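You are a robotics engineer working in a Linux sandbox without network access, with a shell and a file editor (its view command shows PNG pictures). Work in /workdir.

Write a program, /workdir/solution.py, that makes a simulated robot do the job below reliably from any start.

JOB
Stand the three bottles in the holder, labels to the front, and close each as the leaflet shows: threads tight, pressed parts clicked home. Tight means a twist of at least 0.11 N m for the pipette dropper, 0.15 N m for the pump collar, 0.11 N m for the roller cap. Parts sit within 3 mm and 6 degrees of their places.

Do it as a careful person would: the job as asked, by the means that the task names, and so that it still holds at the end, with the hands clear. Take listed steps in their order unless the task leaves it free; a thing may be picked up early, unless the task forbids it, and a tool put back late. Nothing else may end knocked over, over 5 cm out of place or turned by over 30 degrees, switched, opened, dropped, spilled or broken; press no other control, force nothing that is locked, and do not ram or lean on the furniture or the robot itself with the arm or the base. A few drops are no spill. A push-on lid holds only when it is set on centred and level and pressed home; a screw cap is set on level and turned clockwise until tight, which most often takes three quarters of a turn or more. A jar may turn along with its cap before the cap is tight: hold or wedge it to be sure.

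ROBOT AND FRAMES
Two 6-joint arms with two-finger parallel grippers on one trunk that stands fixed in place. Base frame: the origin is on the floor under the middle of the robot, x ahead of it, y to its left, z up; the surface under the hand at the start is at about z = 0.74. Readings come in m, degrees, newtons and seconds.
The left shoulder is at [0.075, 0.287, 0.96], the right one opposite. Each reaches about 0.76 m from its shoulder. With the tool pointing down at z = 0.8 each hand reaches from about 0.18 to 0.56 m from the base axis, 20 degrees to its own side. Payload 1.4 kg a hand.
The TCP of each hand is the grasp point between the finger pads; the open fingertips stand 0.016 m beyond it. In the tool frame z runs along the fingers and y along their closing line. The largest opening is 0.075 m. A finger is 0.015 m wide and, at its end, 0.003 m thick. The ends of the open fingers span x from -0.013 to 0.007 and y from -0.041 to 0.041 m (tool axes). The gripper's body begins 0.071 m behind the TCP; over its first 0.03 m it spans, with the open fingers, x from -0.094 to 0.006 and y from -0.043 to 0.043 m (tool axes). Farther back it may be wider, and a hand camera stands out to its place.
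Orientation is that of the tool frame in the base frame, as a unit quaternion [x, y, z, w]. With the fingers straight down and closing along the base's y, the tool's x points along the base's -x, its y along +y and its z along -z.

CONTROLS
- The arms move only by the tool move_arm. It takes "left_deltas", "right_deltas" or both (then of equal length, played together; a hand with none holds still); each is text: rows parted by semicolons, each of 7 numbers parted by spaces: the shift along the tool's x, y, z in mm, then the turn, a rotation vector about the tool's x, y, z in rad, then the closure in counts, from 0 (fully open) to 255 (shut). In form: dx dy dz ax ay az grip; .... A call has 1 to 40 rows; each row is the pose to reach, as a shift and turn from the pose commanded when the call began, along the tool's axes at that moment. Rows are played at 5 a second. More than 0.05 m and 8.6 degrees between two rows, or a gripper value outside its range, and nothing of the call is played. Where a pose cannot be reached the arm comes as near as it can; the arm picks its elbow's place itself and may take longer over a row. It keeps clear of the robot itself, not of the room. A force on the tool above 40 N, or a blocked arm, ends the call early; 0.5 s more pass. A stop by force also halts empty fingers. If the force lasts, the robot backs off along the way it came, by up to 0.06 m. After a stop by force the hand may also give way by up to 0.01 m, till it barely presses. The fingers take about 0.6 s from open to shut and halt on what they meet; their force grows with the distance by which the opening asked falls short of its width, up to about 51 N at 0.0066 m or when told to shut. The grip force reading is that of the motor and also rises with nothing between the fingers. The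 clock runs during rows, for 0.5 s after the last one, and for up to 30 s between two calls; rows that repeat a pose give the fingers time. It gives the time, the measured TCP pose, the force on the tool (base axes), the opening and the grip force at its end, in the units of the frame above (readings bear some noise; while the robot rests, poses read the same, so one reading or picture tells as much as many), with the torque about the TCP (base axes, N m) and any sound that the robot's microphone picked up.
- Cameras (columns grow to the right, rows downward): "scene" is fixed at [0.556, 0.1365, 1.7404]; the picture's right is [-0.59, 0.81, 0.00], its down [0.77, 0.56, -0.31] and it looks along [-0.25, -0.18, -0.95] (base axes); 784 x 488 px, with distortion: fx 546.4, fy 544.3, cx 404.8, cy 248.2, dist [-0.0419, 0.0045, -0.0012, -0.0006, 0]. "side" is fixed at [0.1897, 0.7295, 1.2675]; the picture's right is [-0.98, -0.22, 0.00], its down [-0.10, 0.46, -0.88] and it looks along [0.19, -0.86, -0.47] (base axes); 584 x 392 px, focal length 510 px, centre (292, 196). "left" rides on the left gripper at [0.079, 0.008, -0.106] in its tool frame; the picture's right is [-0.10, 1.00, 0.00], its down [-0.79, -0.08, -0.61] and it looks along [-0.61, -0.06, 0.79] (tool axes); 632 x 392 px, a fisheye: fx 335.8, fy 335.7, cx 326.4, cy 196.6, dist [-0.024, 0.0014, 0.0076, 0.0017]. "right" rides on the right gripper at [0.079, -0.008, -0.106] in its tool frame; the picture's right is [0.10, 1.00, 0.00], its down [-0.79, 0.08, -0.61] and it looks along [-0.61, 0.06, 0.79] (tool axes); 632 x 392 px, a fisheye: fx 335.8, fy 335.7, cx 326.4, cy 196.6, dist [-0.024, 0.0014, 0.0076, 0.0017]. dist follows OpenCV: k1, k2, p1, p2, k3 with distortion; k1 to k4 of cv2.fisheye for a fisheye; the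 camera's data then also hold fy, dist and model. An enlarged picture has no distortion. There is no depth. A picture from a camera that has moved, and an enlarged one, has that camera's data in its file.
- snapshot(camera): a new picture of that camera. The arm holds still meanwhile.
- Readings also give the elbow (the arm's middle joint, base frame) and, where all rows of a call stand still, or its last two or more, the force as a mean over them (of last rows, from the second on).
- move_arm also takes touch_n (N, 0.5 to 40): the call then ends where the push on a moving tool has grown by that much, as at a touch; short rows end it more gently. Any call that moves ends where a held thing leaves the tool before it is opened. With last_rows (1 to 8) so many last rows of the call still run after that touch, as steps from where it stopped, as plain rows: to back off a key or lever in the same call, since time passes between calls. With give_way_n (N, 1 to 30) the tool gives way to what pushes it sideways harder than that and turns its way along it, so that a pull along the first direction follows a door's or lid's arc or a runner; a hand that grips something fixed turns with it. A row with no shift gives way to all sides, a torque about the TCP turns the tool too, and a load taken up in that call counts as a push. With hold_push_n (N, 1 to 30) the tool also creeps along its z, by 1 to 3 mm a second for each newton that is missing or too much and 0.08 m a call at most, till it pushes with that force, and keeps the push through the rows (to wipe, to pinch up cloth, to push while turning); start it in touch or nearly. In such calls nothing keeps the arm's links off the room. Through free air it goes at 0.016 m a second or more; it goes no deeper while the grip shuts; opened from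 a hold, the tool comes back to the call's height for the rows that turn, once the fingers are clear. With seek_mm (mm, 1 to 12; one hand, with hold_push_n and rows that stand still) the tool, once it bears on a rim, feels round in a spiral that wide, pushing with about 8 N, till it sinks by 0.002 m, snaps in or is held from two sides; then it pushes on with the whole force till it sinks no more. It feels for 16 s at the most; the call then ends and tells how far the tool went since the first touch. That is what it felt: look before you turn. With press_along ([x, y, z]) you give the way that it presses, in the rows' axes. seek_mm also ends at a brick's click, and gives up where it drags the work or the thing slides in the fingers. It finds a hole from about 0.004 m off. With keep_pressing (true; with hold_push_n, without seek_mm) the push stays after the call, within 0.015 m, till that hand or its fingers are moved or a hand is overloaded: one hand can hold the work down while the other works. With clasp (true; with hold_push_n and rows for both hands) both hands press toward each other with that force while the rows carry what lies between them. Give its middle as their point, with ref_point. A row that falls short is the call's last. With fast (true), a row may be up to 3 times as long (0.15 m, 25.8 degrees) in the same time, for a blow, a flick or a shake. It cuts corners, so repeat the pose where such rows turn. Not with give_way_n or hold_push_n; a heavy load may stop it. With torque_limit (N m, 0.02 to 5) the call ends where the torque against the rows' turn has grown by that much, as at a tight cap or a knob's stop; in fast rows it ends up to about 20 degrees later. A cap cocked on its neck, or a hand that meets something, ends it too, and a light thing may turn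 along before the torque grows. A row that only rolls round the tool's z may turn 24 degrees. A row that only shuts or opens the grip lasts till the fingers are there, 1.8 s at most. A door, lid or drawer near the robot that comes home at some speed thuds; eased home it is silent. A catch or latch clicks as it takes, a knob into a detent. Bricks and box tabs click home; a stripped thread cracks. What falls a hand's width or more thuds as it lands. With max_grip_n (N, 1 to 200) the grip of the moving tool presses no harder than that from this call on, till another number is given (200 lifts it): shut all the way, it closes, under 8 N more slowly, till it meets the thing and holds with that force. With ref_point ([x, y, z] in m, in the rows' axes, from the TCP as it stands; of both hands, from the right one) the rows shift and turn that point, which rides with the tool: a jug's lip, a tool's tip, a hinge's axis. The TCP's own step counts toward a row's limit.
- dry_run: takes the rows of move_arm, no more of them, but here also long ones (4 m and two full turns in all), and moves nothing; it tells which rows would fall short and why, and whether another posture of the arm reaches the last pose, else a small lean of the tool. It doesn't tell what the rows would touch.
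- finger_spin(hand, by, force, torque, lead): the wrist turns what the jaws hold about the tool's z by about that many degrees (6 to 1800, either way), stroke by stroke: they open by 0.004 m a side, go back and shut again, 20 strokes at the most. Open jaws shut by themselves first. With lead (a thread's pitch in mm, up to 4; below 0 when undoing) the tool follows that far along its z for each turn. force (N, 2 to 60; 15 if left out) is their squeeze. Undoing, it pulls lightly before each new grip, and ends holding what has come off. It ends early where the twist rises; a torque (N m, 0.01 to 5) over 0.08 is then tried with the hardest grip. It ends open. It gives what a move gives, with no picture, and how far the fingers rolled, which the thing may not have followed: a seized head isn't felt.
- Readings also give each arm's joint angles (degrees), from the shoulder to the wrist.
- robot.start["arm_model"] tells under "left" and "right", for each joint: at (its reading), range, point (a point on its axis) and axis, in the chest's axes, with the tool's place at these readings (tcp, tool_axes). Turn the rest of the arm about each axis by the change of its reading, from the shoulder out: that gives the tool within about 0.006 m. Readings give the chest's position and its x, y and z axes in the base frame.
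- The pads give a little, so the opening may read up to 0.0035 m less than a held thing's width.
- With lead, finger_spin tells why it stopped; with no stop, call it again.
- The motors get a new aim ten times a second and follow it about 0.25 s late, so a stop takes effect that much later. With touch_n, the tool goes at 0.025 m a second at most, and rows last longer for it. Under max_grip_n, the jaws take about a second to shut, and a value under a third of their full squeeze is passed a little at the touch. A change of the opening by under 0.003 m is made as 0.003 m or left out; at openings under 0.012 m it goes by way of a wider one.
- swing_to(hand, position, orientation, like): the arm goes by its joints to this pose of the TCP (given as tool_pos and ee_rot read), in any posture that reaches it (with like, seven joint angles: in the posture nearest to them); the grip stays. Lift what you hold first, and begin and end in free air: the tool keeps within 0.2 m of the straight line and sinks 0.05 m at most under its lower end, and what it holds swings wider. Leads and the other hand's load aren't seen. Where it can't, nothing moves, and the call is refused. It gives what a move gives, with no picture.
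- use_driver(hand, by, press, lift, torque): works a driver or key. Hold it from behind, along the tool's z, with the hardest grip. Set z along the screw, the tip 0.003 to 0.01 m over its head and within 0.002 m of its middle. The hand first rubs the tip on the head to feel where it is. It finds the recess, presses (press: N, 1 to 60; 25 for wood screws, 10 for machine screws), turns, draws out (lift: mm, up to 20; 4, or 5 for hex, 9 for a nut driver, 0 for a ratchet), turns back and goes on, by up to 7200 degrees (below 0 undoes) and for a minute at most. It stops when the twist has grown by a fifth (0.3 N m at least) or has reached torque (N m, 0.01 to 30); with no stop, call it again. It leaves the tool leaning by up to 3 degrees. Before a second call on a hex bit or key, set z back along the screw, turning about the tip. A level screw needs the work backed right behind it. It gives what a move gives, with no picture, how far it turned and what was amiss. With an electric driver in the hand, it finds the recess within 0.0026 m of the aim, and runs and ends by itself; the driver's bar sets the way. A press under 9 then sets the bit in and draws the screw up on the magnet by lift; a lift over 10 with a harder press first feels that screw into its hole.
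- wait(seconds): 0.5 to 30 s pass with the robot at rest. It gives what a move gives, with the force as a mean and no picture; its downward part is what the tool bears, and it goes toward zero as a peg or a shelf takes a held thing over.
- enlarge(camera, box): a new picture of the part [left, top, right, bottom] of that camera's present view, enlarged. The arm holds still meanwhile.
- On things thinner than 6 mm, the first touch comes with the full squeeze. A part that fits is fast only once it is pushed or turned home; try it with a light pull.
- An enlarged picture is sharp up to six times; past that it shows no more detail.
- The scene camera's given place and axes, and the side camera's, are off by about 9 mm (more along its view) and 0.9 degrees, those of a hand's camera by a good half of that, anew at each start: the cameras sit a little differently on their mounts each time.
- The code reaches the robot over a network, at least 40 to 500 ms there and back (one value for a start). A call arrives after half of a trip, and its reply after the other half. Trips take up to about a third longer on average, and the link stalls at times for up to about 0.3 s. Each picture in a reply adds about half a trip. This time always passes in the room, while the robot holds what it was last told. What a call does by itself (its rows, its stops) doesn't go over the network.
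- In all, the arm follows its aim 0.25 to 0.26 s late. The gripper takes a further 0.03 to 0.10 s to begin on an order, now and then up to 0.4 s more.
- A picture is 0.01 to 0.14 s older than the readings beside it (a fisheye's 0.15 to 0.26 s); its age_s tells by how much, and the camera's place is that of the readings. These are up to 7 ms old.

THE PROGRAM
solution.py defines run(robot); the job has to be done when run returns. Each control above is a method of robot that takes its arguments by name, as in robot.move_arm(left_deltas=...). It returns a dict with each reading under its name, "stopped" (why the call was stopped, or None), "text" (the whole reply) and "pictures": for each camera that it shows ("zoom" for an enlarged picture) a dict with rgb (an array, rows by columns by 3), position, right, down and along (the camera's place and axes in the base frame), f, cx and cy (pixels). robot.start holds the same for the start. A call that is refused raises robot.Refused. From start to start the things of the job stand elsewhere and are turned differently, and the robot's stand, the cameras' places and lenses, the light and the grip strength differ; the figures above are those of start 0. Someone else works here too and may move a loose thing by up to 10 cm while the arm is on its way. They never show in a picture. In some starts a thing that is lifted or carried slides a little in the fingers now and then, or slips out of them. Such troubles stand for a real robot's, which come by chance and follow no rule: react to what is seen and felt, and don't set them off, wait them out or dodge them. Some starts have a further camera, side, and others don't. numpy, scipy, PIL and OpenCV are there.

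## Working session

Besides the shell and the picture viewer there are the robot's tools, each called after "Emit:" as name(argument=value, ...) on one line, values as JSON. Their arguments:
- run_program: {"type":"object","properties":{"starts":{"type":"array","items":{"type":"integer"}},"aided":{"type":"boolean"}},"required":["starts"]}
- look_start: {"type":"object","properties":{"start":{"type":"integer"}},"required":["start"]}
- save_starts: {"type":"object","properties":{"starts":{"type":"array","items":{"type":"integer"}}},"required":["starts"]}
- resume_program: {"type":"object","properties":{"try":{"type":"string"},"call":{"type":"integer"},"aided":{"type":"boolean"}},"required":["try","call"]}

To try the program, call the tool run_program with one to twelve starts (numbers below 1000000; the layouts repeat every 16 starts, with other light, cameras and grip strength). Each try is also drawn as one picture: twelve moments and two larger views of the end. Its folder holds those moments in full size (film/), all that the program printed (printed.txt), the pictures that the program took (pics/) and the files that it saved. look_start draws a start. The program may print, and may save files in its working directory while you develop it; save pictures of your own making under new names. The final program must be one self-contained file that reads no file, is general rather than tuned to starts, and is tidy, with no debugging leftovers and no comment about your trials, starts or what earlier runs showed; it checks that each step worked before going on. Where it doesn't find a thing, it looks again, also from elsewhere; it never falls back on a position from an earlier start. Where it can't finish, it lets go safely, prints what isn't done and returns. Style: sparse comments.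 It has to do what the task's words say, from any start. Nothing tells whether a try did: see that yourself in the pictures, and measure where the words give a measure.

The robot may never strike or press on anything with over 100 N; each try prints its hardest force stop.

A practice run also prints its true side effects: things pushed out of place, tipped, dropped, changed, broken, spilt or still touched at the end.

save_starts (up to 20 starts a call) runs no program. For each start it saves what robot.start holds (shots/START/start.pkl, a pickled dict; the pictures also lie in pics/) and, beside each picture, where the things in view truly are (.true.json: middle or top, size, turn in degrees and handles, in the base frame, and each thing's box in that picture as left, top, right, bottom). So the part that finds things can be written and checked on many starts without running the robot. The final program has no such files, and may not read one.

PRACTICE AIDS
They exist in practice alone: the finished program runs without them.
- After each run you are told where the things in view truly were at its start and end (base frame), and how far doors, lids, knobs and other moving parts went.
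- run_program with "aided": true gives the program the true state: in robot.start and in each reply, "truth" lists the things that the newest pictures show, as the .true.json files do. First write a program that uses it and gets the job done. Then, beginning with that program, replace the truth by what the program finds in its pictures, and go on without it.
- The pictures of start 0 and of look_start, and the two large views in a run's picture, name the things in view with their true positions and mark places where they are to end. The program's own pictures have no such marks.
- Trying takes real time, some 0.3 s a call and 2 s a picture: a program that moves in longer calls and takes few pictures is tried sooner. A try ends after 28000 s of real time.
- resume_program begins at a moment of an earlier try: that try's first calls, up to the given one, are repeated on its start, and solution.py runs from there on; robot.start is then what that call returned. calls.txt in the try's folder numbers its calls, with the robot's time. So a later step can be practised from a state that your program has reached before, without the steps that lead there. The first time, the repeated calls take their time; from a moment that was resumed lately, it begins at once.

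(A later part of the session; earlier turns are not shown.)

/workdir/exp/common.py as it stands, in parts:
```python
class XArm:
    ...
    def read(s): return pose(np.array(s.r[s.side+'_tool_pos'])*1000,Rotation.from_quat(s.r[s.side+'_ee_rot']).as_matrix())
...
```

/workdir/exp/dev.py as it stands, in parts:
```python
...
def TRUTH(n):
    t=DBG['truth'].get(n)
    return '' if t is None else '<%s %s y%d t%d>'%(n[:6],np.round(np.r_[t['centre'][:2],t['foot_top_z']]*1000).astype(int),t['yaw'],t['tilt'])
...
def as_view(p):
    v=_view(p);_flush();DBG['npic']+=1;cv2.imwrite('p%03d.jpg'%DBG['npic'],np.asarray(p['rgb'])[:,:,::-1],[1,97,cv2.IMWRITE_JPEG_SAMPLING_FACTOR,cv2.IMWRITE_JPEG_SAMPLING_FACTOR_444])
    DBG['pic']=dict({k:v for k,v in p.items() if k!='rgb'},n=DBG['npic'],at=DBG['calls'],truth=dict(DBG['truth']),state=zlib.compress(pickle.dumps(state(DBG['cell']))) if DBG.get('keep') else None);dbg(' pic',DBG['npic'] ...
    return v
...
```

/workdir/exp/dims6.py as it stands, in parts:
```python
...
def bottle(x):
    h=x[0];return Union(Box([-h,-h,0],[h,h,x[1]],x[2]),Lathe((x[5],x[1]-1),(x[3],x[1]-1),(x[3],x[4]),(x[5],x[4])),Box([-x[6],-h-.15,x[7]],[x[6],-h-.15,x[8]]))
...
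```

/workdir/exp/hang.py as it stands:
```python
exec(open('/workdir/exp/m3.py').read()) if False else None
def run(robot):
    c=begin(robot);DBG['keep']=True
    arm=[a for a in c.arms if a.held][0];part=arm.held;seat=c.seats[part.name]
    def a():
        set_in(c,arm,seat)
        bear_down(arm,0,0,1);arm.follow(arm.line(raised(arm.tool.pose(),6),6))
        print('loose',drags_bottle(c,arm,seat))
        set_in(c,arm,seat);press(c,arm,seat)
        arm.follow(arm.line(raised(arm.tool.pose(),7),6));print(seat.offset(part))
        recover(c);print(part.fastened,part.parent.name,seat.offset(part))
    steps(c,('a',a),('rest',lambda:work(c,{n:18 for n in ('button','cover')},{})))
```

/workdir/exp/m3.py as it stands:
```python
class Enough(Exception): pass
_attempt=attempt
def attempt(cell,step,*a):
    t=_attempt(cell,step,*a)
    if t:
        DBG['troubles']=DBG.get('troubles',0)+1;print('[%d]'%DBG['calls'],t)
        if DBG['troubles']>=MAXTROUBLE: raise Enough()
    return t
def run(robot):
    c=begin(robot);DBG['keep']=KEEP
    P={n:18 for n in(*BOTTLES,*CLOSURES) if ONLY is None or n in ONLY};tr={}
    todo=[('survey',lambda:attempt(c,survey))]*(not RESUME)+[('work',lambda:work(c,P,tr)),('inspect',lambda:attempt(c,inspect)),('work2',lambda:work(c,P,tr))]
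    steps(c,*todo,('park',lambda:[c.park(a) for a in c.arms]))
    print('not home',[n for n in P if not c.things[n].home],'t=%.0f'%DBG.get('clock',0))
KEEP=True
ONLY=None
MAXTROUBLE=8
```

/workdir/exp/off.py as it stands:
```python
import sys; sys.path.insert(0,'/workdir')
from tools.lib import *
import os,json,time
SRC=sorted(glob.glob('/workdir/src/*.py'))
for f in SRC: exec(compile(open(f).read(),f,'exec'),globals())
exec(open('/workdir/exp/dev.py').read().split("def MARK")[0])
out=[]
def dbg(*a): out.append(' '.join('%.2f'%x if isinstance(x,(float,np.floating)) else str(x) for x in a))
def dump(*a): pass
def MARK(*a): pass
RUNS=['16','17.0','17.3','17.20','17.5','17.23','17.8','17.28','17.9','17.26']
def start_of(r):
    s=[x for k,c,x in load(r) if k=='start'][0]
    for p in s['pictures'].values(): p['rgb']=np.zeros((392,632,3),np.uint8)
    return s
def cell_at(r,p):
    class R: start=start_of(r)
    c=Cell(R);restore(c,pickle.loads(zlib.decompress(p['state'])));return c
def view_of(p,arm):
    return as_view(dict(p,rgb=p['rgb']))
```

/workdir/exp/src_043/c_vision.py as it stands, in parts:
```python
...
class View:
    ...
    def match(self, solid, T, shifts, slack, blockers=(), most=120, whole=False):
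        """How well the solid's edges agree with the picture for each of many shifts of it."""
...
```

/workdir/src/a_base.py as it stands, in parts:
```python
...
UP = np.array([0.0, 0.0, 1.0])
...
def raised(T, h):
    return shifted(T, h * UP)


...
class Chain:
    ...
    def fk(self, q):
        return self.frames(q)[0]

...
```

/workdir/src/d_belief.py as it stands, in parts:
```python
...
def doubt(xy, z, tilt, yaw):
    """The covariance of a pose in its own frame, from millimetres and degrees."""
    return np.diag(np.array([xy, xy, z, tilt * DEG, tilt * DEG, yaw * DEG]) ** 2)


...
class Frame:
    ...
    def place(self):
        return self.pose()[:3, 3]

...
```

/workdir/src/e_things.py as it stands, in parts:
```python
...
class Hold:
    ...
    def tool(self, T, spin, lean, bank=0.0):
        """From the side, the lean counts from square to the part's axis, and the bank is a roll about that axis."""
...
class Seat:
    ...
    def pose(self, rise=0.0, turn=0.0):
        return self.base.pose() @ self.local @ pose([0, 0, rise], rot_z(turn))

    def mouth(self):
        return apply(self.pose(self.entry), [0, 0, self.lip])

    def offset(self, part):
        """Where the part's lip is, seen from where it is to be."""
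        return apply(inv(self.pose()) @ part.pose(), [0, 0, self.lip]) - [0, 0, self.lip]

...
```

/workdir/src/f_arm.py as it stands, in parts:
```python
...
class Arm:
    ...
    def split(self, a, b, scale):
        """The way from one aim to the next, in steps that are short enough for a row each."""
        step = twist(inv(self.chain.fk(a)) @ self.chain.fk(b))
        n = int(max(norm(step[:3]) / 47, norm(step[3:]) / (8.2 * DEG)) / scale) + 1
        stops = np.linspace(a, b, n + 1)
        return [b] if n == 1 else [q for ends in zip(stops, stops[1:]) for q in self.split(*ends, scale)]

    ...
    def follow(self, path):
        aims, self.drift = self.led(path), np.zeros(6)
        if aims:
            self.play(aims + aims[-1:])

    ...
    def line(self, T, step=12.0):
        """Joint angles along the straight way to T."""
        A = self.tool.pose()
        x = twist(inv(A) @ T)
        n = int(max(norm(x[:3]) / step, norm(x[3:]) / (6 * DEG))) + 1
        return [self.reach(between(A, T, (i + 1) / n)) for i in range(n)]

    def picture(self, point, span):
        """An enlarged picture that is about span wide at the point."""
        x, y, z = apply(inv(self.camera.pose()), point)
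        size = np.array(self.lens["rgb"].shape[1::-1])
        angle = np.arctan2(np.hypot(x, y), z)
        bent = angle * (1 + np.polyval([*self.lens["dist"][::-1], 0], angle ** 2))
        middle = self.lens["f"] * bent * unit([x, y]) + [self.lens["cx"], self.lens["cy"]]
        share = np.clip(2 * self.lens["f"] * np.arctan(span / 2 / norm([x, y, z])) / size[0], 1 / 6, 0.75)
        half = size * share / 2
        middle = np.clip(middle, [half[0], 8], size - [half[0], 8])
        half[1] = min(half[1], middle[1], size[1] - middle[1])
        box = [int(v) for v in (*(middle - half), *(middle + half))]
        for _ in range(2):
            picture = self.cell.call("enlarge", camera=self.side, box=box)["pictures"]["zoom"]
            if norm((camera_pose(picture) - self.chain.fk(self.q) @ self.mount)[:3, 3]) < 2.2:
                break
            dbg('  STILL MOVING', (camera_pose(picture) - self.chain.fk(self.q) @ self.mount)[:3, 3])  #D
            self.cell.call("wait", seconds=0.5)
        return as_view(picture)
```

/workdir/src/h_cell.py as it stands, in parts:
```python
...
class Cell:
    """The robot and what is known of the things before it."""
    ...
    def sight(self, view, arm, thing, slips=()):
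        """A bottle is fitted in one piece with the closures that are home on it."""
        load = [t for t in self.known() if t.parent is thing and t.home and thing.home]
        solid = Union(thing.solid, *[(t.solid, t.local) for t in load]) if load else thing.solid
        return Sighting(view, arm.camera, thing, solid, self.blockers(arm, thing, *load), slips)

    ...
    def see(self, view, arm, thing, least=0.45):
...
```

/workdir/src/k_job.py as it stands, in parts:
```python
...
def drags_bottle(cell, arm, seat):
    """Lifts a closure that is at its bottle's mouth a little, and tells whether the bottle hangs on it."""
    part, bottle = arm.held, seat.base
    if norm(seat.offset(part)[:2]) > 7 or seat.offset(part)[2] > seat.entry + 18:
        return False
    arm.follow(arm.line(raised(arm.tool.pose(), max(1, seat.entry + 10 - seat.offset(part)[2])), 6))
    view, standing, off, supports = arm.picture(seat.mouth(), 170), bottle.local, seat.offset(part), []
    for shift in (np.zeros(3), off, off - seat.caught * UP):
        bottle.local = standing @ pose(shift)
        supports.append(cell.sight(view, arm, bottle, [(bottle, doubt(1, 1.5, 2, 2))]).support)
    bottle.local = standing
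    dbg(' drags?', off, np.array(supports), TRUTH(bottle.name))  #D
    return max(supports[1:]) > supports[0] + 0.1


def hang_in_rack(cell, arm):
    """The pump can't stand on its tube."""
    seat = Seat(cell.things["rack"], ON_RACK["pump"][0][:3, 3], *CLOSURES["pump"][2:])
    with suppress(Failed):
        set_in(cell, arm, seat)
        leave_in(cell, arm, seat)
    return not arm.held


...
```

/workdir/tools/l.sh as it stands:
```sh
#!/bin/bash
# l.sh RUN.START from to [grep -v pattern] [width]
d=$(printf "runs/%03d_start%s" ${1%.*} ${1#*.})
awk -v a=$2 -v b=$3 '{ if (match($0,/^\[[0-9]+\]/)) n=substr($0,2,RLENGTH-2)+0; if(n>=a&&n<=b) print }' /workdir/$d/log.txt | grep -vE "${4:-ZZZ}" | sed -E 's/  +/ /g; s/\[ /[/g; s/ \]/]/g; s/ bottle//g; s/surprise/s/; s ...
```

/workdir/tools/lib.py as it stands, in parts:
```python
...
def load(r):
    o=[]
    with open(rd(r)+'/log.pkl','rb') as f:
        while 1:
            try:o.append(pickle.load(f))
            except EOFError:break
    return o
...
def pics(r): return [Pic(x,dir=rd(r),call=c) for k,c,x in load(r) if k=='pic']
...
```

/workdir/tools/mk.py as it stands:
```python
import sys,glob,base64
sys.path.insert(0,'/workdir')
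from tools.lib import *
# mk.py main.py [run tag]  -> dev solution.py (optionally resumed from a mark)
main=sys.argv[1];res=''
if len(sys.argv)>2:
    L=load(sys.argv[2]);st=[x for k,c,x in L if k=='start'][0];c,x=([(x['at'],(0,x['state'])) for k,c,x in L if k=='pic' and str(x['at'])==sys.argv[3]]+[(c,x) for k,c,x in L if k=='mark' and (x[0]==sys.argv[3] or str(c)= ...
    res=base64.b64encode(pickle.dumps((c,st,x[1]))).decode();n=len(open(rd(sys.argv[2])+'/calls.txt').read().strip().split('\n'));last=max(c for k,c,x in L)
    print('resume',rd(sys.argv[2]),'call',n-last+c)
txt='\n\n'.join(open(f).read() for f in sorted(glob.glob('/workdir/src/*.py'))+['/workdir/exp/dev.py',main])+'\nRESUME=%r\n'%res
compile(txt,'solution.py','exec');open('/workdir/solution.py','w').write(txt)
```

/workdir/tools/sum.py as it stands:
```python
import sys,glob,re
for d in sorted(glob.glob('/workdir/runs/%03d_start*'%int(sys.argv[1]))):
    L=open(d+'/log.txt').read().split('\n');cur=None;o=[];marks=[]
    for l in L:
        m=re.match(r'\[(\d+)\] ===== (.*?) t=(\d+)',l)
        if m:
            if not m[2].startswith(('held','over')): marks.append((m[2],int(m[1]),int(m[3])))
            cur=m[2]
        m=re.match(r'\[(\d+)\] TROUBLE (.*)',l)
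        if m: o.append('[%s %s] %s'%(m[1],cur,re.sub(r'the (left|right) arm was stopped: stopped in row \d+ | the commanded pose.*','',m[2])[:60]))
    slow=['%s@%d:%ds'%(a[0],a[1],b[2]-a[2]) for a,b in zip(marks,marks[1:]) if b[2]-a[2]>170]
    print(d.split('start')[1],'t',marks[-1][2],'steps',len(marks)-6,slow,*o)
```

```bash
cd /workdir && python3 tools/mk.py exp/hang.py 54.156 370
```

```text
resume /workdir/runs/054_start156 call 370
```

Emit:
resume_program(try="runs/054_start156", call=370, aided=true)

```text
start 156: the program ran to its end; ended at 978 s after 100 calls; force stops 0; side effects: none; picture: runs/055_start156/film.png
truly, at the start (base frame, m): capping holder middle [0.499, 0.06, 0.758], turned -11.0 degrees; dropper show bottle middle [0.604, 0.236, 0.781], turned -88.0 degrees; spray show bottle middle [0.53, 0.317, 0.781], turned -88.0 degrees; roller show bottle middle [0.605, 0.32, 0.781], turned -88.0 degrees; spray pump middle [0.582, -0.255, 0.789], turned -100.0 degrees; neck wiper middle [0.531, -0.158, 0.75], turned -100.0 degrees; pipette dropper middle [0.524, -0.269, 0.761], turned 15.0 degrees; pump collar middle [0.513, -0.257, 0.751], turned -100.0 degrees; spray button middle [0.45, -0.195, 0.751], turned -100.0 degrees; spray cover middle [0.463, 0.314, 0.767], turned -88.0 degrees; roller ball middle [0.522, -0.208, 0.755], turned -100.0 degrees; roller cap middle [0.489, 0.231, 0.759], turned -88.0 degrees; show bottle tray middle [0.537, 0.275, 0.745], turned -88.0 degrees; closure tray middle [0.517, -0.207, 0.774], turned -100.0 degrees
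truly, at the end (base frame, m): capping holder middle [0.499, 0.06, 0.758], turned -11.0 degrees; dropper show bottle middle [0.437, 0.076, 0.791], turned -14.0 degrees; spray show bottle middle [0.499, 0.064, 0.791], turned -11.0 degrees; roller show bottle middle [0.562, 0.052, 0.791], turned -11.0 degrees; spray pump middle [0.499, 0.065, 0.809], turned -52.0 degrees; neck wiper middle [0.437, 0.076, 0.827], turned -54.0 degrees; pipette dropper middle [0.437, 0.076, 0.815], turned 167.0 degrees; pump collar middle [0.499, 0.064, 0.827], turned -69.0 degrees; spray button middle [0.499, 0.065, 0.85], turned -71.0 degrees; spray cover middle [0.499, 0.064, 0.84], turned -111.0 degrees; roller ball middle [0.522, -0.208, 0.755], turned -100.0 degrees; roller cap middle [0.489, 0.231, 0.759], turned -88.0 degrees; show bottle tray middle [0.537, 0.275, 0.745], turned -88.0 degrees; closure tray middle [0.517, -0.207, 0.774], turned -100.0 degrees; show bottle leaflet middle [0.912, -0.009, 0.873], turned -89.0 degrees
loose False
[-0.41 -0.7   6.9 ]
True green bottle [-0.21 -0.09  0.38]
```

```bash
cd /workdir && grep "drags\|pressed\|left button\|TEXT\|TROUBLE" runs/055_start156/log.txt | cut -c1-200; grep -h "press " -A1 runs/054*/log.txt | grep -c press; python3 - <<'EOF'
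import sys; sys.path.insert(0,'/workdir')
from tools.lib import *
import re
# rebound after each press in run 054
exec(open('/workdir/exp/off.py').read())
o=[]
for d in sorted(glob.glob('/workdir/runs/05[024]_start*')):
    r='%d.%s'%(int(d.split('/')[-1][:3]),d.split('start')[1]);L=load(r);c=Cell(type('R',(),dict(start=start_of(r))))
    M={n:x for k,n,x in L if k=='move'}
    for l in open(d+'/log.txt'):
        m=re.match(r'\[(\d+)\]  press \d+ .* True',l)
        if m:
            n=int(m.group(1))
            if n+1 in M and n in M: a=c.arms[M[n][0]=='right'];o.append(a.chain.fk(M[n+1][2])[2,3]-a.chain.fk(M[n][2])[2,3])
print(len(o),np.percentile(o,[0,25,50,75,90,97,100]))
EOF
```

```text
[30]  drags? [-1.57 -1.58  8.41] [0.7 0.7 0.7] <green  [499  64 754 828] y-13 t0>
[50]   TEXT ['heard: snap']
[51]  pressed [-0.17 -0.15  0.8 ]
[58]  drags? [ 0.54  0.02 23.28] [0.34 0.72 0.72] <green  [500  64 776 851] y-12 t0>
[62]  left button [-0.21 -0.09 89.98] [ 0.48 -0.05 39.99] <button [499  64 843 857] y-72 t0>
[96]   TEXT ['heard: snap']
[97]  pressed [0.59 0.88 1.6 ]
107
138 [0.3  0.93 1.23 1.56 1.87 2.28 6.42]
```

```bash
cd /workdir && python3 - <<'EOF'
import sys; sys.path.insert(0,'/workdir')
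from tools.ed import *
cut('src/k_job.py','''    arm.follow(arm.line(raised(arm.tool.pose(), max(1, seat.entry + 10''','''def hang_in_rack(''','''    for _ in range(2):
        if seat.offset(part)[2] < seat.entry + 5:
            arm.follow(arm.line(raised(arm.tool.pose(), 6), 6))
    view, standing, off, fits = arm.picture(seat.mouth(), 170), bottle.local, seat.offset(part), []
    for shift in (np.zeros(3), off, off - seat.caught * UP):
        bottle.local = standing @ pose(shift)
        sighting = cell.sight(view, arm, bottle, [(bottle, doubt(1, 1.5, 2, 2))])
        fits += [sighting.fit] * (sighting.support > 0.45)
    bottle.local = standing
    seen = max(fits, key=lambda fit: fit.support, default=None)
    dbg(' drags?', off, [f.support for f in fits], seen and (arm.camera.pose() @ seen.T)[2, 3] - bottle.place()[2], TRUTH(bottle.name))  #D
    return bool(seen) and (arm.camera.pose() @ seen.T)[2, 3] > bottle.place()[2] + 4


''')
EOF
cat > /tmp/t.py <<'EOF'
exec(open('/workdir/exp/off.py').read())
r='55.156'
for p in pics(r):
    if p['at'] in(30,58):
        c=cell_at(r,p);arm=[a for a in c.arms if a.held][0];v=as_view(dict(p,rgb=p['rgb']));arm.picture=lambda *a:v;arm.follow=lambda *a:0
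        print(drags_bottle(c,arm,c.seats['button']),out[-1])
EOF
python3 /tmp/t.py; python3 tools/mk.py exp/m3.py
```

```text
False  drags? [-1.57 -1.58  8.41] [0.697406655188866, 0.6949623159549569, 0.6969966188436123] 2.08 
True  drags? [ 0.54  0.02 23.28] [0.7225522043796156, 0.7225571471385029] 23.58 
```

```bash
cd /workdir && python3 - <<'EOF'
import sys; sys.path.insert(0,'/workdir')
from tools.ed import *
sub('src/k_job.py','''    for shift in (np.zeros(3), off, off - seat''','''    cell.see(view, arm, cell.holder)
    for shift in (np.zeros(3), off, off - seat''')
EOF
python3 /tmp/t.py; python3 tools/mk.py exp/m3.py
```

```text
False  drags? [-1.57 -1.58  8.41] [0.7040546943084712, 0.6960191104296909, 0.6999429233098139] 0.57 
True  drags? [ 0.54  0.02 23.28] [0.7227652384800296, 0.7226421285288409] 23.05 
```

Emit:
run_program(starts=[160,161,162,163,164,165,166,167,168,169,170,175], aided=true)

```text
start 160: the program ran to its end; ended at 909 s after 462 calls; force stops 0; side effects: none; picture: runs/056_start160/film.png
truly, at the start (base frame, m): capping holder middle [0.39, -0.1, 0.758], turned -134.0 degrees; dropper show bottle middle [0.471, 0.17, 0.781], turned -86.0 degrees; spray show bottle middle [0.395, 0.249, 0.781], turned -86.0 degrees; roller show bottle middle [0.47, 0.254, 0.781], turned -86.0 degrees; spray pump middle [0.442, -0.356, 0.789], turned -90.0 degrees; neck wiper middle [0.375, -0.271, 0.75], turned -91.0 degrees; pipette dropper middle [0.362, -0.264, 0.756], turned -162.0 degrees; pump collar middle [0.375, -0.37, 0.751], turned -90.0 degrees; spray button middle [0.302, -0.32, 0.751], turned -90.0 degrees; spray cover middle [0.328, 0.244, 0.767], turned -86.0 degrees; roller ball middle [0.375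, -0.32, 0.755], turned -90.0 degrees; roller cap middle [0.356, 0.162, 0.759], turned -86.0 degrees; show bottle tray middle [0.403, 0.207, 0.745], turned -86.0 degrees; closure tray middle [0.37, -0.32, 0.774], turned -90.0 degrees; show bottle leaflet middle [0.673, -0.16, 0.873], turned -98.0 degrees; face cloth middle [0.546, 0.416, 0.758], its own corners [[0.644, 0.504, 0.756], [0.455, 0.505, 0.747], [0.446, 0.353, 0.747], [0.644, 0.326, 0.751]], 39% lying open
truly, at the end (base frame, m): capping holder middle [0.39, -0.1, 0.758], turned -134.0 degrees; dropper show bottle middle [0.437, -0.056, 0.791], turned -136.0 degrees; spray show bottle middle [0.392, -0.103, 0.791], turned -134.0 degrees; roller show bottle middle [0.349, -0.149, 0.791], turned -136.0 degrees; spray pump middle [0.392, -0.103, 0.809], turned -49.0 degrees; neck wiper middle [0.437, -0.056, 0.827], turned -49.0 degrees; pipette dropper middle [0.437, -0.056, 0.815], turned 119.0 degrees; pump collar middle [0.392, -0.103, 0.827], turned -29.0 degrees; spray button middle [0.392, -0.103, 0.85], turned -12.0 degrees; spray cover middle [0.392, -0.103, 0.84], turned -92.0 degrees; roller ball middle [0.349, -0.149, 0.831], turned -65.0 degrees; roller cap middle [0.349, -0.149, 0.832], turned -120.0 degrees
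not home [] t=909

start 161: the program ran to its end; ended at 982 s after 489 calls; force stops 0; side effects: none; picture: runs/056_start161/film.png
truly, at the start (base frame, m): capping holder middle [0.476, -0.091, 0.758], turned 113.0 degrees; dropper show bottle middle [0.489, 0.099, 0.781], turned -116.0 degrees; spray show bottle middle [0.463, 0.206, 0.781], turned -116.0 degrees; roller show bottle middle [0.53, 0.173, 0.781], turned -116.0 degrees; spray pump middle [0.492, -0.356, 0.789], turned -90.0 degrees; neck wiper middle [0.425, -0.27, 0.75], turned -90.0 degrees; pipette dropper middle [0.39, -0.47, 0.752], turned 108.0 degrees; pump collar middle [0.425, -0.37, 0.751], turned -90.0 degrees; spray button middle [0.352, -0.32, 0.751], turned -90.0 degrees; spray cover middle [0.403, 0.235, 0.767], turned -116.0 degrees; roller ball middle [0.425, -0.32, 0.755], turned -90.0 degrees; roller cap middle [0.386, 0.15, 0.759], turned -116.0 degrees; closure tray middle [0.42, -0.32, 0.774], turned -90.0 degrees; show bottle tray middle [0.449, 0.166, 0.745], turned -116.0 degrees
truly, at the end (base frame, m): capping holder middle [0.476, -0.091, 0.758], turned 113.0 degrees; dropper show bottle middle [0.497, -0.151, 0.791], turned 110.0 degrees; spray show bottle middle [0.472, -0.092, 0.791], turned 113.0 degrees; roller show bottle middle [0.448, -0.033, 0.791], turned 110.0 degrees; spray pump middle [0.471, -0.092, 0.809], turned -57.0 degrees; neck wiper middle [0.497, -0.151, 0.827], turned -80.0 degrees; pipette dropper middle [0.497, -0.151, 0.815], turned 22.0 degrees; pump collar middle [0.472, -0.092, 0.827], turned -75.0 degrees; spray button middle [0.471, -0.092, 0.85], turned -57.0 degrees; spray cover middle [0.472, -0.092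, 0.84], turned -155.0 degrees; roller ball middle [0.448, -0.033, 0.831], turned -45.0 degrees; roller cap middle [0.448, -0.033, 0.832], turned -136.0 degrees
[379] the ball isn't where it should be
not home [] t=982

start 162: the program ran to its end; ended at 1097 s after 486 calls; force stops 0; side effects: none; picture: runs/056_start162/film.png
truly, at the start (base frame, m): capping holder middle [0.391, -0.19, 0.758], turned -172.0 degrees; dropper show bottle middle [0.533, 0.057, 0.781], turned -86.0 degrees; spray show bottle middle [0.457, 0.136, 0.781], turned -86.0 degrees; roller show bottle middle [0.532, 0.141, 0.781], turned -86.0 degrees; spray pump middle [0.483, -0.41, 0.789], turned -92.0 degrees; neck wiper middle [0.419, -0.322, 0.75], turned -92.0 degrees; pipette dropper middle [0.32, -0.43, 0.757], turned 35.0 degrees; pump collar middle [0.416, -0.422, 0.751], turned -92.0 degrees; spray button middle [0.344, -0.37, 0.751], turned -92.0 degrees; spray cover middle [0.391, 0.131, 0.767], turned -86.0 degrees; roller ball middle [0.417, -0.372, 0.755], turned -92.0 degrees; roller cap middle [0.418, 0.049, 0.759], turned -86.0 degrees; closure tray middle [0.412, -0.372, 0.774], turned -92.0 degrees; face cloth middle [0.596, 0.366, 0.758], its own corners [[0.694, 0.454, 0.756], [0.505, 0.455, 0.747], [0.496, 0.303, 0.747], [0.694, 0.276, 0.751]], 39% lying open; face cloth tray middle [0.595, 0.365, 0.76], turned -90.0 degrees; show bottle tray middle [0.465, 0.094, 0.745], turned -86.0 degrees
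truly, at the end (base frame, m): capping holder middle [0.391, -0.19, 0.758], turned -172.0 degrees; dropper show bottle middle [0.455, -0.186, 0.791], turned -175.0 degrees; spray show bottle middle [0.391, -0.195, 0.791], turned -172.0 degrees; roller show bottle middle [0.328, -0.203, 0.791], turned -175.0 degrees; spray pump middle [0.391, -0.194, 0.809], turned -69.0 degrees; neck wiper middle [0.455, -0.186, 0.827], turned -76.0 degrees; pipette dropper middle [0.455, -0.186, 0.815], turned -155.0 degrees; pump collar middle [0.391, -0.195, 0.827], turned -83.0 degrees; spray button middle [0.391, -0.194, 0.85], turned -53.0 degrees; spray cover middle [0.391, -0.195, 0.84], turned -119.0 degrees; roller ball middle [0.328, -0.203, 0.831], turned -87.0 degrees; roller cap middle [0.328, -0.203, 0.832], turned -112.0 degrees
[384] the ball isn't where it should be
not home [] t=1096

start 163: the program ran to its end; ended at 957 s after 471 calls; force stops 0; side effects: none; picture: runs/056_start163/film.png
truly, at the start (base frame, m): capping holder middle [0.493, -0.075, 0.758], turned -154.0 degrees; dropper show bottle middle [0.609, 0.079, 0.781], turned -88.0 degrees; spray show bottle middle [0.536, 0.16, 0.781], turned -88.0 degrees; roller show bottle middle [0.611, 0.163, 0.781], turned -88.0 degrees; spray pump middle [0.605, -0.407, 0.789], turned -88.0 degrees; neck wiper middle [0.535, -0.323, 0.75], turned -88.0 degrees; pipette dropper middle [0.605, -0.28, 0.754], turned 151.0 degrees; pump collar middle [0.538, -0.423, 0.751], turned -88.0 degrees; spray button middle [0.464, -0.375, 0.751], turned -88.0 degrees; spray cover middle [0.469, 0.158, 0.767], turned -88.0 degrees; roller ball middle [0.537, -0.373, 0.755], turned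 -88.0 degrees; roller cap middle [0.494, 0.075, 0.759], turned -88.0 degrees; show bottle tray middle [0.543, 0.119, 0.745], turned -88.0 degrees; closure tray middle [0.532, -0.373, 0.774], turned -88.0 degrees
truly, at the end (base frame, m): capping holder middle [0.493, -0.075, 0.758], turned -154.0 degrees; dropper show bottle middle [0.553, -0.05, 0.791], turned -156.0 degrees; spray show bottle middle [0.495, -0.079, 0.791], turned -154.0 degrees; roller show bottle middle [0.438, -0.107, 0.791], turned -156.0 degrees; spray pump middle [0.496, -0.079, 0.809], turned -47.0 degrees; neck wiper middle [0.553, -0.05, 0.827], turned -68.0 degrees; pipette dropper middle [0.553, -0.05, 0.815], turned -83.0 degrees; pump collar middle [0.495, -0.079, 0.827], turned -60.0 degrees; spray button middle [0.496, -0.079, 0.85], turned -54.0 degrees; spray cover middle [0.495, -0.079, 0.84], turned -115.0 degrees; roller ball middle [0.438, -0.107, 0.831], turned -55.0 degrees; roller cap middle [0.438, -0.107, 0.832], turned -105.0 degrees
not home [] t=957

start 164: the program ran to its end; ended at 1108 s after 595 calls; force stops 0; side effects: none; picture: runs/056_start164/film.png
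truly, at the start (base frame, m): capping holder middle [0.544, -0.163, 0.758], turned -22.0 degrees; dropper show bottle middle [0.587, 0.021, 0.781], turned -126.0 degrees; spray show bottle middle [0.579, 0.13, 0.781], turned -126.0 degrees; roller show bottle middle [0.64, 0.086, 0.781], turned -126.0 degrees; spray pump middle [0.602, -0.401, 0.789], turned -85.0 degrees; neck wiper middle [0.528, -0.322, 0.75], turned -85.0 degrees; pipette dropper middle [0.487, -0.451, 0.757], turned 82.0 degrees; pump collar middle [0.537, -0.421, 0.751], turned -85.0 degrees; spray button middle [0.46, -0.378, 0.751], turned -85.0 degrees; spray cover middle [0.525, 0.169, 0.767], turned -126.0 degrees; roller ball middle [0.532, -0.371, 0.755], turned -85.0 degrees; roller cap middle [0.494, 0.088, 0.759], turned -126.0 degrees; closure tray middle [0.527, -0.372, 0.774], turned -85.0 degrees; show bottle tray middle [0.559, 0.093, 0.745], turned -126.0 degrees
truly, at the end (base frame, m): capping holder middle [0.544, -0.163, 0.758], turned -22.0 degrees; dropper show bottle middle [0.486, -0.135, 0.791], turned -25.0 degrees; spray show bottle middle [0.545, -0.159, 0.791], turned -22.0 degrees; roller show bottle middle [0.605, -0.183, 0.791], turned -24.0 degrees; spray pump middle [0.544, -0.159, 0.809], turned -62.0 degrees; neck wiper middle [0.486, -0.135, 0.827], turned -61.0 degrees; pipette dropper middle [0.486, -0.135, 0.815], turned -2.0 degrees; pump collar middle [0.545, -0.159, 0.827], turned -106.0 degrees; spray button middle [0.544, -0.159, 0.85], turned -59.0 degrees; spray cover middle [0.545, -0.159, 0.84], turned -161.0 degrees; roller ball middle [0.605, -0.183, 0.831], turned -71.0 degrees; roller cap middle [0.605, -0.183, 0.832], turned -161.0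 degrees
not home [] t=1108

start 165: the program ran to its end; ended at 979 s after 514 calls; force stops 0; side effects: none; picture: runs/056_start165/film.png
truly, at the start (base frame, m): capping holder middle [0.441, -0.154, 0.758], turned 21.0 degrees; dropper show bottle middle [0.527, 0.104, 0.781], turned -76.0 degrees; spray show bottle middle [0.439, 0.169, 0.781], turned -76.0 degrees; roller show bottle middle [0.512, 0.187, 0.781], turned -76.0 degrees; spray pump middle [0.492, -0.384, 0.789], turned -88.0 degrees; neck wiper middle [0.422, -0.3, 0.75], turned -88.0 degrees; pipette dropper middle [0.337, -0.38, 0.756], turned 74.0 degrees; pump collar middle [0.426, -0.4, 0.751], turned -88.0 degrees; spray button middle [0.351, -0.353, 0.751], turned -88.0 degrees; spray cover middle [0.374, 0.153, 0.767], turned -76.0 degrees; roller ball middle [0.424, -0.35, 0.755], turned -88.0 degrees; roller cap middle [0.415, 0.077, 0.759], turned -76.0 degrees; closure tray middle [0.419, -0.35, 0.774], turned -88.0 degrees; face cloth middle [0.596, 0.366, 0.758], its own corners [[0.694, 0.454, 0.756], [0.505, 0.455, 0.747], [0.496, 0.303, 0.747], [0.694, 0.276, 0.751]], 39% lying open; face cloth tray middle [0.595, 0.365, 0.76], turned -90.0 degrees; show bottle tray middle [0.454, 0.13, 0.745], turned -76.0 degrees
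truly, at the end (base frame, m): capping holder middle [0.441, -0.154, 0.758], turned 21.0 degrees; dropper show bottle middle [0.38, -0.173, 0.791], turned 19.0 degrees; spray show bottle middle [0.439, -0.15, 0.791], turned 21.0 degrees; roller show bottle middle [0.499, -0.127, 0.791], turned 19.0 degrees; spray pump middle [0.438, -0.15, 0.809], turned -58.0 degrees; neck wiper middle [0.38, -0.173, 0.827], turned -70.0 degrees; pipette dropper middle [0.38, -0.173, 0.815], turned -74.0 degrees; pump collar middle [0.439, -0.15, 0.827], turned -86.0 degrees; spray button middle [0.438, -0.15, 0.85], turned -57.0 degrees; spray cover middle [0.439, -0.15, 0.84], turned -108.0 degrees; roller ball middle [0.499, -0.127, 0.831], turned -70.0 degrees; roller cap middle [0.499, -0.127, 0.832], turned -110.0 degrees
[181] the right arm was stopped: stopped in row 8 (right hand): the held thing left the tool; the commanded pose is now the measured one
[222] the dropper sticks on its way in
not home [] t=978

start 166: the program ran to its end; ended at 868 s after 494 calls; force stops 0; side effects: none; picture: runs/056_start166/film.png
truly, at the start (base frame, m): capping holder middle [0.426, -0.129, 0.758], turned -63.0 degrees; dropper show bottle middle [0.52, 0.117, 0.781], turned -79.0 degrees; spray show bottle middle [0.435, 0.186, 0.781], turned -79.0 degrees; roller show bottle middle [0.509, 0.201, 0.781], turned -79.0 degrees; spray pump middle [0.492, -0.406, 0.789], turned -90.0 degrees; neck wiper middle [0.425, -0.32, 0.751], turned -91.0 degrees; pipette dropper middle [0.379, -0.333, 0.756], turned -56.0 degrees; pump collar middle [0.425, -0.42, 0.751], turned -90.0 degrees; spray button middle [0.352, -0.37, 0.751], turned -90.0 degrees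; spray cover middle [0.369, 0.173, 0.767], turned -79.0 degrees; roller ball middle [0.425, -0.37, 0.755], turned -90.0 degrees; roller cap middle [0.407, 0.095, 0.759], turned -79.0 degrees; closure tray middle [0.42, -0.37, 0.774], turned -90.0 degrees; face cloth middle [0.596, 0.366, 0.758], its own corners [[0.694, 0.454, 0.756], [0.505, 0.455, 0.747], [0.496, 0.303, 0.747], [0.694, 0.276, 0.751]], 39% lying open; face cloth tray middle [0.595, 0.365, 0.76], turned -90.0 degrees; show bottle tray middle [0.448, 0.146, 0.745], turned -79.0 degrees
truly, at the end (base frame, m): capping holder middle [0.426, -0.129, 0.758], turned -63.0 degrees; dropper show bottle middle [0.401, -0.07, 0.791], turned -65.0 degrees; spray show bottle middle [0.429, -0.127, 0.791], turned -63.0 degrees; roller show bottle middle [0.459, -0.184, 0.791], turned -65.0 degrees; spray pump middle [0.429, -0.127, 0.809], turned -43.0 degrees; neck wiper middle [0.401, -0.07, 0.827], turned -75.0 degrees; pipette dropper middle [0.401, -0.07, 0.815], turned -85.0 degrees; pump collar middle [0.429, -0.127, 0.827], turned -69.0 degrees; spray button middle [0.429, -0.127, 0.85], turned -51.0 degrees; spray cover middle [0.429, -0.127, 0.84], turned -112.0 degrees; roller ball middle [0.459, -0.184, 0.831], turned -74.0 degrees; roller cap middle [0.459, -0.184, 0.832], turned -113.0 degrees
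not home [] t=868

start 167: the program ran to its end; ended at 918 s after 504 calls; force stops 0; side effects: none; picture: runs/056_start167/film.png
truly, at the start (base frame, m): capping holder middle [0.461, -0.114, 0.758], turned -36.0 degrees; dropper show bottle middle [0.533, 0.044, 0.781], turned -92.0 degrees; spray show bottle middle [0.466, 0.13, 0.781], turned -92.0 degrees; roller show bottle middle [0.541, 0.127, 0.781], turned -92.0 degrees; spray pump middle [0.485, -0.381, 0.789], turned -91.0 degrees; neck wiper middle [0.42, -0.293, 0.75], turned -91.0 degrees; pipette dropper middle [0.345, -0.366, 0.756], turned 34.0 degrees; pump collar middle [0.418, -0.393, 0.751], turned -91.0 degrees; spray button middle [0.35, -0.34, 0.752], turned -91.0 degrees; spray cover middle [0.399, 0.132, 0.767], turned -92.0 degrees; roller ball middle [0.419, -0.343, 0.755], turned -91.0 degrees; roller cap middle [0.418, 0.047, 0.759], turned -92.0 degrees; closure tray middle [0.414, -0.343, 0.774], turned -91.0 degrees; face cloth middle [0.596, 0.366, 0.758], its own corners [[0.694, 0.454, 0.756], [0.505, 0.455, 0.747], [0.496, 0.303, 0.747], [0.694, 0.276, 0.751]], 39% lying open; face cloth tray middle [0.595, 0.365, 0.76], turned -90.0 degrees; show bottle tray middle [0.47, 0.088, 0.745], turned -92.0 degrees
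truly, at the end (base frame, m): capping holder middle [0.461, -0.114, 0.758], turned -36.0 degrees; dropper show bottle middle [0.411, -0.074, 0.791], turned -38.0 degrees; spray show bottle middle [0.463, -0.111, 0.791], turned -36.0 degrees; roller show bottle middle [0.516, -0.148, 0.791], turned -38.0 degrees; spray pump middle [0.462, -0.111, 0.809], turned -34.0 degrees; neck wiper middle [0.411, -0.074, 0.827], turned -51.0 degrees; pipette dropper middle [0.411, -0.074, 0.815], turned -127.0 degrees; pump collar middle [0.463, -0.111, 0.827], turned -49.0 degrees; spray button middle [0.462, -0.111, 0.85], turned -54.0 degrees; spray cover middle [0.463, -0.111, 0.84], turned -108.0 degrees; roller ball middle [0.516, -0.148, 0.831], turned -60.0 degrees; roller cap middle [0.516, -0.148, 0.832], turned -130.0 degrees
[324] the right arm was stopped: stopped in row 5 (right hand): the held thing left the tool; the commanded pose is now the measured one
not home [] t=918

start 168: the program ran to its end; ended at 1070 s after 537 calls; force stops 0; side effects: none; picture: runs/056_start168/film.png
truly, at the start (base frame, m): capping holder middle [0.392, 0.003, 0.758], turned -97.0 degrees; dropper show bottle middle [0.485, 0.188, 0.781], turned -105.0 degrees; spray show bottle middle [0.438, 0.287, 0.781], turned -105.0 degrees; roller show bottle middle [0.511, 0.268, 0.781], turned -105.0 degrees; spray pump middle [0.481, -0.295, 0.789], turned -91.0 degrees; neck wiper middle [0.415, -0.208, 0.75], turned -91.0 degrees; pipette dropper middle [0.483, -0.184, 0.764], turned 162.0 degrees; pump collar middle [0.414, -0.308, 0.751], turned -91.0 degrees; spray button middle [0.342, -0.257, 0.751], turned -91.0 degrees; spray cover middle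 [0.373, 0.304, 0.767], turned -105.0 degrees; roller ball middle [0.415, -0.258, 0.755], turned -91.0 degrees; roller cap middle [0.373, 0.217, 0.759], turned -105.0 degrees; show bottle tray middle [0.432, 0.245, 0.745], turned -105.0 degrees; closure tray middle [0.41, -0.258, 0.774], turned -91.0 degrees; face cloth middle [0.596, 0.466, 0.758], its own corners [[0.694, 0.554, 0.756], [0.505, 0.555, 0.747], [0.496, 0.403, 0.747], [0.694, 0.376, 0.751]], 39% lying open; face cloth tray middle [0.595, 0.465, 0.76], turned -90.0 degrees
truly, at the end (base frame, m): capping holder middle [0.392, 0.003, 0.758], turned -97.0 degrees; dropper show bottle middle [0.403, 0.066, 0.791], turned -99.0 degrees; spray show bottle middle [0.395, 0.003, 0.791], turned -96.0 degrees; roller show bottle middle [0.388, -0.061, 0.791], turned -99.0 degrees; spray pump middle [0.395, 0.002, 0.809], turned -48.0 degrees; neck wiper middle [0.403, 0.066, 0.827], turned -60.0 degrees; pipette dropper middle [0.403, 0.066, 0.815], turned -54.0 degrees; pump collar middle [0.395, 0.003, 0.827], turned -115.0 degrees; spray button middle [0.395, 0.002, 0.85], turned -56.0 degrees; spray cover middle [0.395, 0.003, 0.84], turned -142.0 degrees; roller ball middle [0.388, -0.061, 0.831], turned -60.0 degrees; roller cap middle [0.388, -0.061, 0.832], turned -144.0 degrees
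[154] the left arm was stopped: stopped in row 5 (left hand): the held thing left the tool; the commanded pose is now the measured one
[280] the collar isn't where it should be
[360] the right arm was stopped: stopped in row 5 (right hand): the held thing left the tool; the commanded pose is now the measured one
not home [] t=1070

start 169: the program ran to its end; ended at 947 s after 506 calls; force stops 0; side effects: none; picture: runs/056_start169/film.png
truly, at the start (base frame, m): capping holder middle [0.469, -0.193, 0.758], turned 124.0 degrees; dropper show bottle middle [0.517, 0.06, 0.781], turned -88.0 degrees; spray show bottle middle [0.444, 0.142, 0.781], turned -88.0 degrees; roller show bottle middle [0.519, 0.144, 0.781], turned -88.0 degrees; spray pump middle [0.486, -0.453, 0.789], turned -93.0 degrees; neck wiper middle [0.423, -0.363, 0.75], turned -93.0 degrees; pipette dropper middle [0.358, -0.434, 0.756], turned -3.0 degrees; pump collar middle [0.418, -0.463, 0.751], turned -93.0 degrees; spray button middle [0.348, -0.409, 0.751], turned -93.0 degrees; spray cover middle [0.377, 0.139, 0.767], turned -88.0 degrees; roller ball middle [0.421, -0.413, 0.755], turned -93.0 degrees; roller cap middle [0.402, 0.056, 0.759], turned -88.0 degrees; show bottle tray middle [0.45, 0.1, 0.745], turned -88.0 degrees; closure tray middle [0.416, -0.413, 0.774], turned -93.0 degrees
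truly, at the end (base frame, m): capping holder middle [0.469, -0.193, 0.758], turned 124.0 degrees; dropper show bottle middle [0.501, -0.249, 0.791], turned 121.0 degrees; spray show bottle middle [0.465, -0.195, 0.791], turned 124.0 degrees; roller show bottle middle [0.43, -0.142, 0.791], turned 122.0 degrees; spray pump middle [0.465, -0.196, 0.809], turned -46.0 degrees; neck wiper middle [0.501, -0.249, 0.827], turned -90.0 degrees; pipette dropper middle [0.501, -0.249, 0.815], turned 22.0 degrees; pump collar middle [0.465, -0.195, 0.827], turned -55.0 degrees; spray button middle [0.465, -0.196, 0.85], turned -60.0 degrees; spray cover middle [0.465, -0.195, 0.84], turned -136.0 degrees; roller ball middle [0.43, -0.142, 0.831], turned -71.0 degrees; roller cap middle [0.43, -0.142, 0.832], turned -114.0 degrees
not home [] t=947

start 170: the program ran to its end; ended at 1041 s after 519 calls; force stops 0; side effects: none; picture: runs/056_start170/film.png
truly, at the start (base frame, m): capping holder middle [0.478, -0.116, 0.758], turned -64.0 degrees; dropper show bottle middle [0.557, 0.09, 0.781], turned -100.0 degrees; spray show bottle middle [0.503, 0.184, 0.781], turned -100.0 degrees; roller show bottle middle [0.577, 0.172, 0.781], turned -100.0 degrees; spray pump middle [0.545, -0.405, 0.789], turned -88.0 degrees; neck wiper middle [0.475, -0.322, 0.75], turned -88.0 degrees; pipette dropper middle [0.414, -0.499, 0.753], turned -96.0 degrees; pump collar middle [0.479, -0.422, 0.751], turned -88.0 degrees; spray button middle [0.404, -0.375, 0.751], turned -88.0 degrees; spray cover middle [0.437, 0.196, 0.767], turned -100.0 degrees; roller ball middle [0.477, -0.372, 0.755], turned -88.0 degrees; roller cap middle [0.444,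 0.109, 0.759], turned -100.0 degrees; closure tray middle [0.472, -0.372, 0.774], turned -88.0 degrees; face cloth middle [0.646, 0.366, 0.758], its own corners [[0.744, 0.454, 0.756], [0.555, 0.455, 0.747], [0.546, 0.303, 0.747], [0.744, 0.276, 0.751]], 39% lying open; face cloth tray middle [0.645, 0.365, 0.76], turned -90.0 degrees; show bottle tray middle [0.501, 0.142, 0.745], turned -100.0 degrees
truly, at the end (base frame, m): capping holder middle [0.478, -0.116, 0.758], turned -64.0 degrees; dropper show bottle middle [0.454, -0.057, 0.791], turned -67.0 degrees; spray show bottle middle [0.482, -0.115, 0.791], turned -64.0 degrees; roller show bottle middle [0.51, -0.172, 0.791], turned -67.0 degrees; spray pump middle [0.482, -0.115, 0.809], turned -59.0 degrees; neck wiper middle [0.454, -0.057, 0.827], turned -75.0 degrees; pipette dropper middle [0.454, -0.057, 0.815], turned -71.0 degrees; pump collar middle [0.482, -0.115, 0.827], turned -75.0 degrees; spray button middle [0.482, -0.115, 0.85], turned -51.0 degrees; spray cover middle [0.482, -0.115, 0.84], turned -125.0 degrees; roller ball middle [0.51, -0.172, 0.831], turned -65.0 degrees; roller cap middle [0.51, -0.172, 0.832], turned -128.0 degrees
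[347] the right arm was stopped: stopped in row 2 (right hand): the held thing left the tool; the commanded pose is now the measured one
not home [] t=1041

start 175: the program ran to its end; ended at 1473 s after 659 calls; force stops 0; side effects: none; picture: runs/056_start175/film.png
truly, at the start (base frame, m): capping holder middle [0.513, 0.033, 0.758], turned -66.0 degrees; dropper show bottle middle [0.577, 0.238, 0.781], turned -96.0 degrees; spray show bottle middle [0.515, 0.328, 0.781], turned -96.0 degrees; roller show bottle middle [0.59, 0.321, 0.781], turned -96.0 degrees; spray pump middle [0.538, -0.257, 0.789], turned -90.0 degrees; neck wiper middle [0.476, -0.166, 0.751], turned -71.0 degrees; pipette dropper middle [0.481, -0.142, 0.761], turned 31.0 degrees; pump collar middle [0.471, -0.271, 0.751], turned -90.0 degrees; spray button middle [0.398, -0.22, 0.751], turned -90.0 degrees; spray cover middle [0.448, 0.335, 0.767], turned -96.0 degrees; roller ball middle [0.471, -0.221, 0.755], turned -90.0 degrees; roller cap middle [0.462, 0.249, 0.759], turned -96.0 degrees; show bottle tray middle [0.516, 0.286, 0.745], turned -96.0 degrees; closure tray middle [0.466, -0.221, 0.774], turned -90.0 degrees
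truly, at the end (base frame, m): capping holder middle [0.513, 0.033, 0.758], turned -66.0 degrees; dropper show bottle middle [0.491, 0.093, 0.791], turned -69.0 degrees; spray show bottle middle [0.516, 0.033, 0.791], turned -66.0 degrees; roller show bottle middle [0.542, -0.024, 0.791], turned -69.0 degrees; spray pump middle [0.516, 0.033, 0.809], turned -38.0 degrees; neck wiper middle [0.491, 0.093, 0.827], turned -125.0 degrees; pipette dropper middle [0.491, 0.093, 0.815], turned 38.0 degrees; pump collar middle [0.516, 0.033, 0.827], turned -64.0 degrees; spray button middle [0.516, 0.033, 0.85], turned -66.0 degrees; spray cover middle [0.516, 0.033, 0.84], turned -126.0 degrees; roller ball middle [0.542, -0.024, 0.831], turned -90.0 degrees; roller cap middle [0.542, -0.024, 0.832], turned -125.0 degrees
[151] the fingers missed the dropper
[206] the wiper isn't where it should be
not home [] t=1473
```

```bash
cd /workdir && python3 tools/sum.py 56 | cut -c1-330; for a in "56.167 318 345" "56.170 340 352"; do echo == $a; bash tools/l.sh $a "pic \|holder\|settle\|  fit" 200 | head -24; done
```

```text
160 t 909 steps 15 []
161 t 982 steps 15 [] [373 ball] the ball isn't where it should be
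162 t 1096 steps 15 [] [378 ball] the ball isn't where it should be
163 t 957 steps 14 []
164 t 1108 steps 18 []
165 t 978 steps 16 [] [175 held dropper] (right hand): the held thing left the tool; [210 over dropper] the dropper sticks on its way in
166 t 868 steps 16 []
167 t 918 steps 16 [] [318 collar] (right hand): the held thing left the tool;
168 t 1070 steps 18 [] [148 held dropper] (left hand): the held thing left the tool; [274 collar] the collar isn't where it should be [354 collar] (right hand): the held thing left the tool;
169 t 947 steps 16 []
170 t 1041 steps 16 [] [341 collar] (right hand): the held thing left the tool;
175 t 1473 steps 19 ['wiper@206:195s'] [145 wiper] the fingers missed the dropper [200 held wiper] the wiper isn't where it should be
== 56.167 318 345
[318] TEXT ['stopped in row 5 (right hand): the held thing left the tool; the commanded pose is now the measured one']
[318] TROUBLE the right arm was stopped: stopped in row 5 (right hand): the held thing left the tool; the commanded pose is now the measured one
[324] ===== collar t=605 real 829
[324] STROKES collar 3.299 right [8. 40. 160.]
[326] pic 114 f 1114
[326] fit green sup 0.76 weak 0.64 n 434 s 2.3 [0.29 2.04 -0.85 0.15 -0.21 -0.58]
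[326] fit collar sup 0.88 weak 0.79 n 302 s 1.2 [-0.01 -0.24 0.19 0.09 0.04 -0.01]
[326] hover [-1.79 -1.74 -1.22] opening 39.000 play 6.500
[326] close in [1.73 -2.16 23.54] 23.568 seen
[328] settle [1, 3, 4] [-0.05 0.26 -0.01 -0.18 -0.05 0.05]
[329] pic 115 f 1529
[329] fit collar sup 0.84 weak 0.74 n 466 s 1.9 [0.23 -1.23 1.21 -0.2 -0.09 -0.02]
[329] close in [-0.3 -0.56 -3.04] -3.050 seen
[330] settle [1, 3, 4] [0.03 0.19 0.01 -0.06 0.05 -0.01]
[330] close in [-0.05 -0.47 -1.63] -1.621 
[331] pic 116 f 1514
[331] fit collar sup 0.85 weak 0.73 n 467 s 0.6 [-0.38 -0.4 0.08 -0.06 0.07 -0.03]
[331] close in [0.47 -0.53 -1.78] -1.691 seen
[332] gripped 25.200 from 39.000 rows 4 force 22.900
[333] turn -51 dz -1.6 [-6.7 -3.9 1.4] [0. 0.13 0.33] 25.800 <collar [463 -111 819 834] y-50 t0>
[334] turn -6 dz 0.4 [-6.9 -2.8 -0.3] [0.05 0.05 0.25] 25.700 <collar [463 -111 819 834] y-50 t0>
[335] turn -7 dz 0.2 [-0.3 0.5 0.5] [0.05 0.14 0.15] 25.400 <collar [463 -111 819 834] y-50 t0>
[336] turn -6 dz -0.3 [-1.6 -1.5 1.4] [0.09 0.11 0.42] 25.200 <collar [463 -111 819 834] y-50 t0>
[337] turn -5 dz 0.0 [1.2 1. 2.] [0.15 0.04 0.42] 25.400 <collar [463 -111 819 834] y-51 t0>
== 56.170 340 352
[340] turn -6 dz 0.1 [-3.9 -3.1 0.] [0.04 0.14 0.27] 24.700 <collar [482 -115 819 834] y-74 t0>
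[341] TEXT ['stopped in row 2 (right hand): the held thing left the tool; the commanded pose is now the measured one']
[341] TROUBLE the right arm was stopped: stopped in row 2 (right hand): the held thing left the tool; the commanded pose is now the measured one
[347] ===== collar t=711 real 981
[347] STROKES collar 3.565 right [22. 90. 180.]
[349] pic 119 f 1074
[349] fit green sup 0.78 weak 0.72 n 387 s 2.8 [1.66 1.79 0.39 0.18 0.35 0.08]
[349] fit collar sup 0.80 weak 0.67 n 297 s 1.7 [-0.17 -0.01 -0.13 0.09 0.05 0.01]
[349] hover [-1.81 0.81 -2.82] opening 51.000 play 12.180
[349] close in [9.58 -1.93 20.48] 22.590 seen
[351] settle [1, 3, 4] [-0.03 0.01 -0.11 0.09 0.12 0.03]
[352] pic 120 f 1514
[352] fit collar sup 0.76 weak 0.61 n 439 s 1.1 [1. -0.35 0.63 0.07 -0.21 -0.05]
[352] close in [0.34 -0.93 -0.33] -0.179 seen
```

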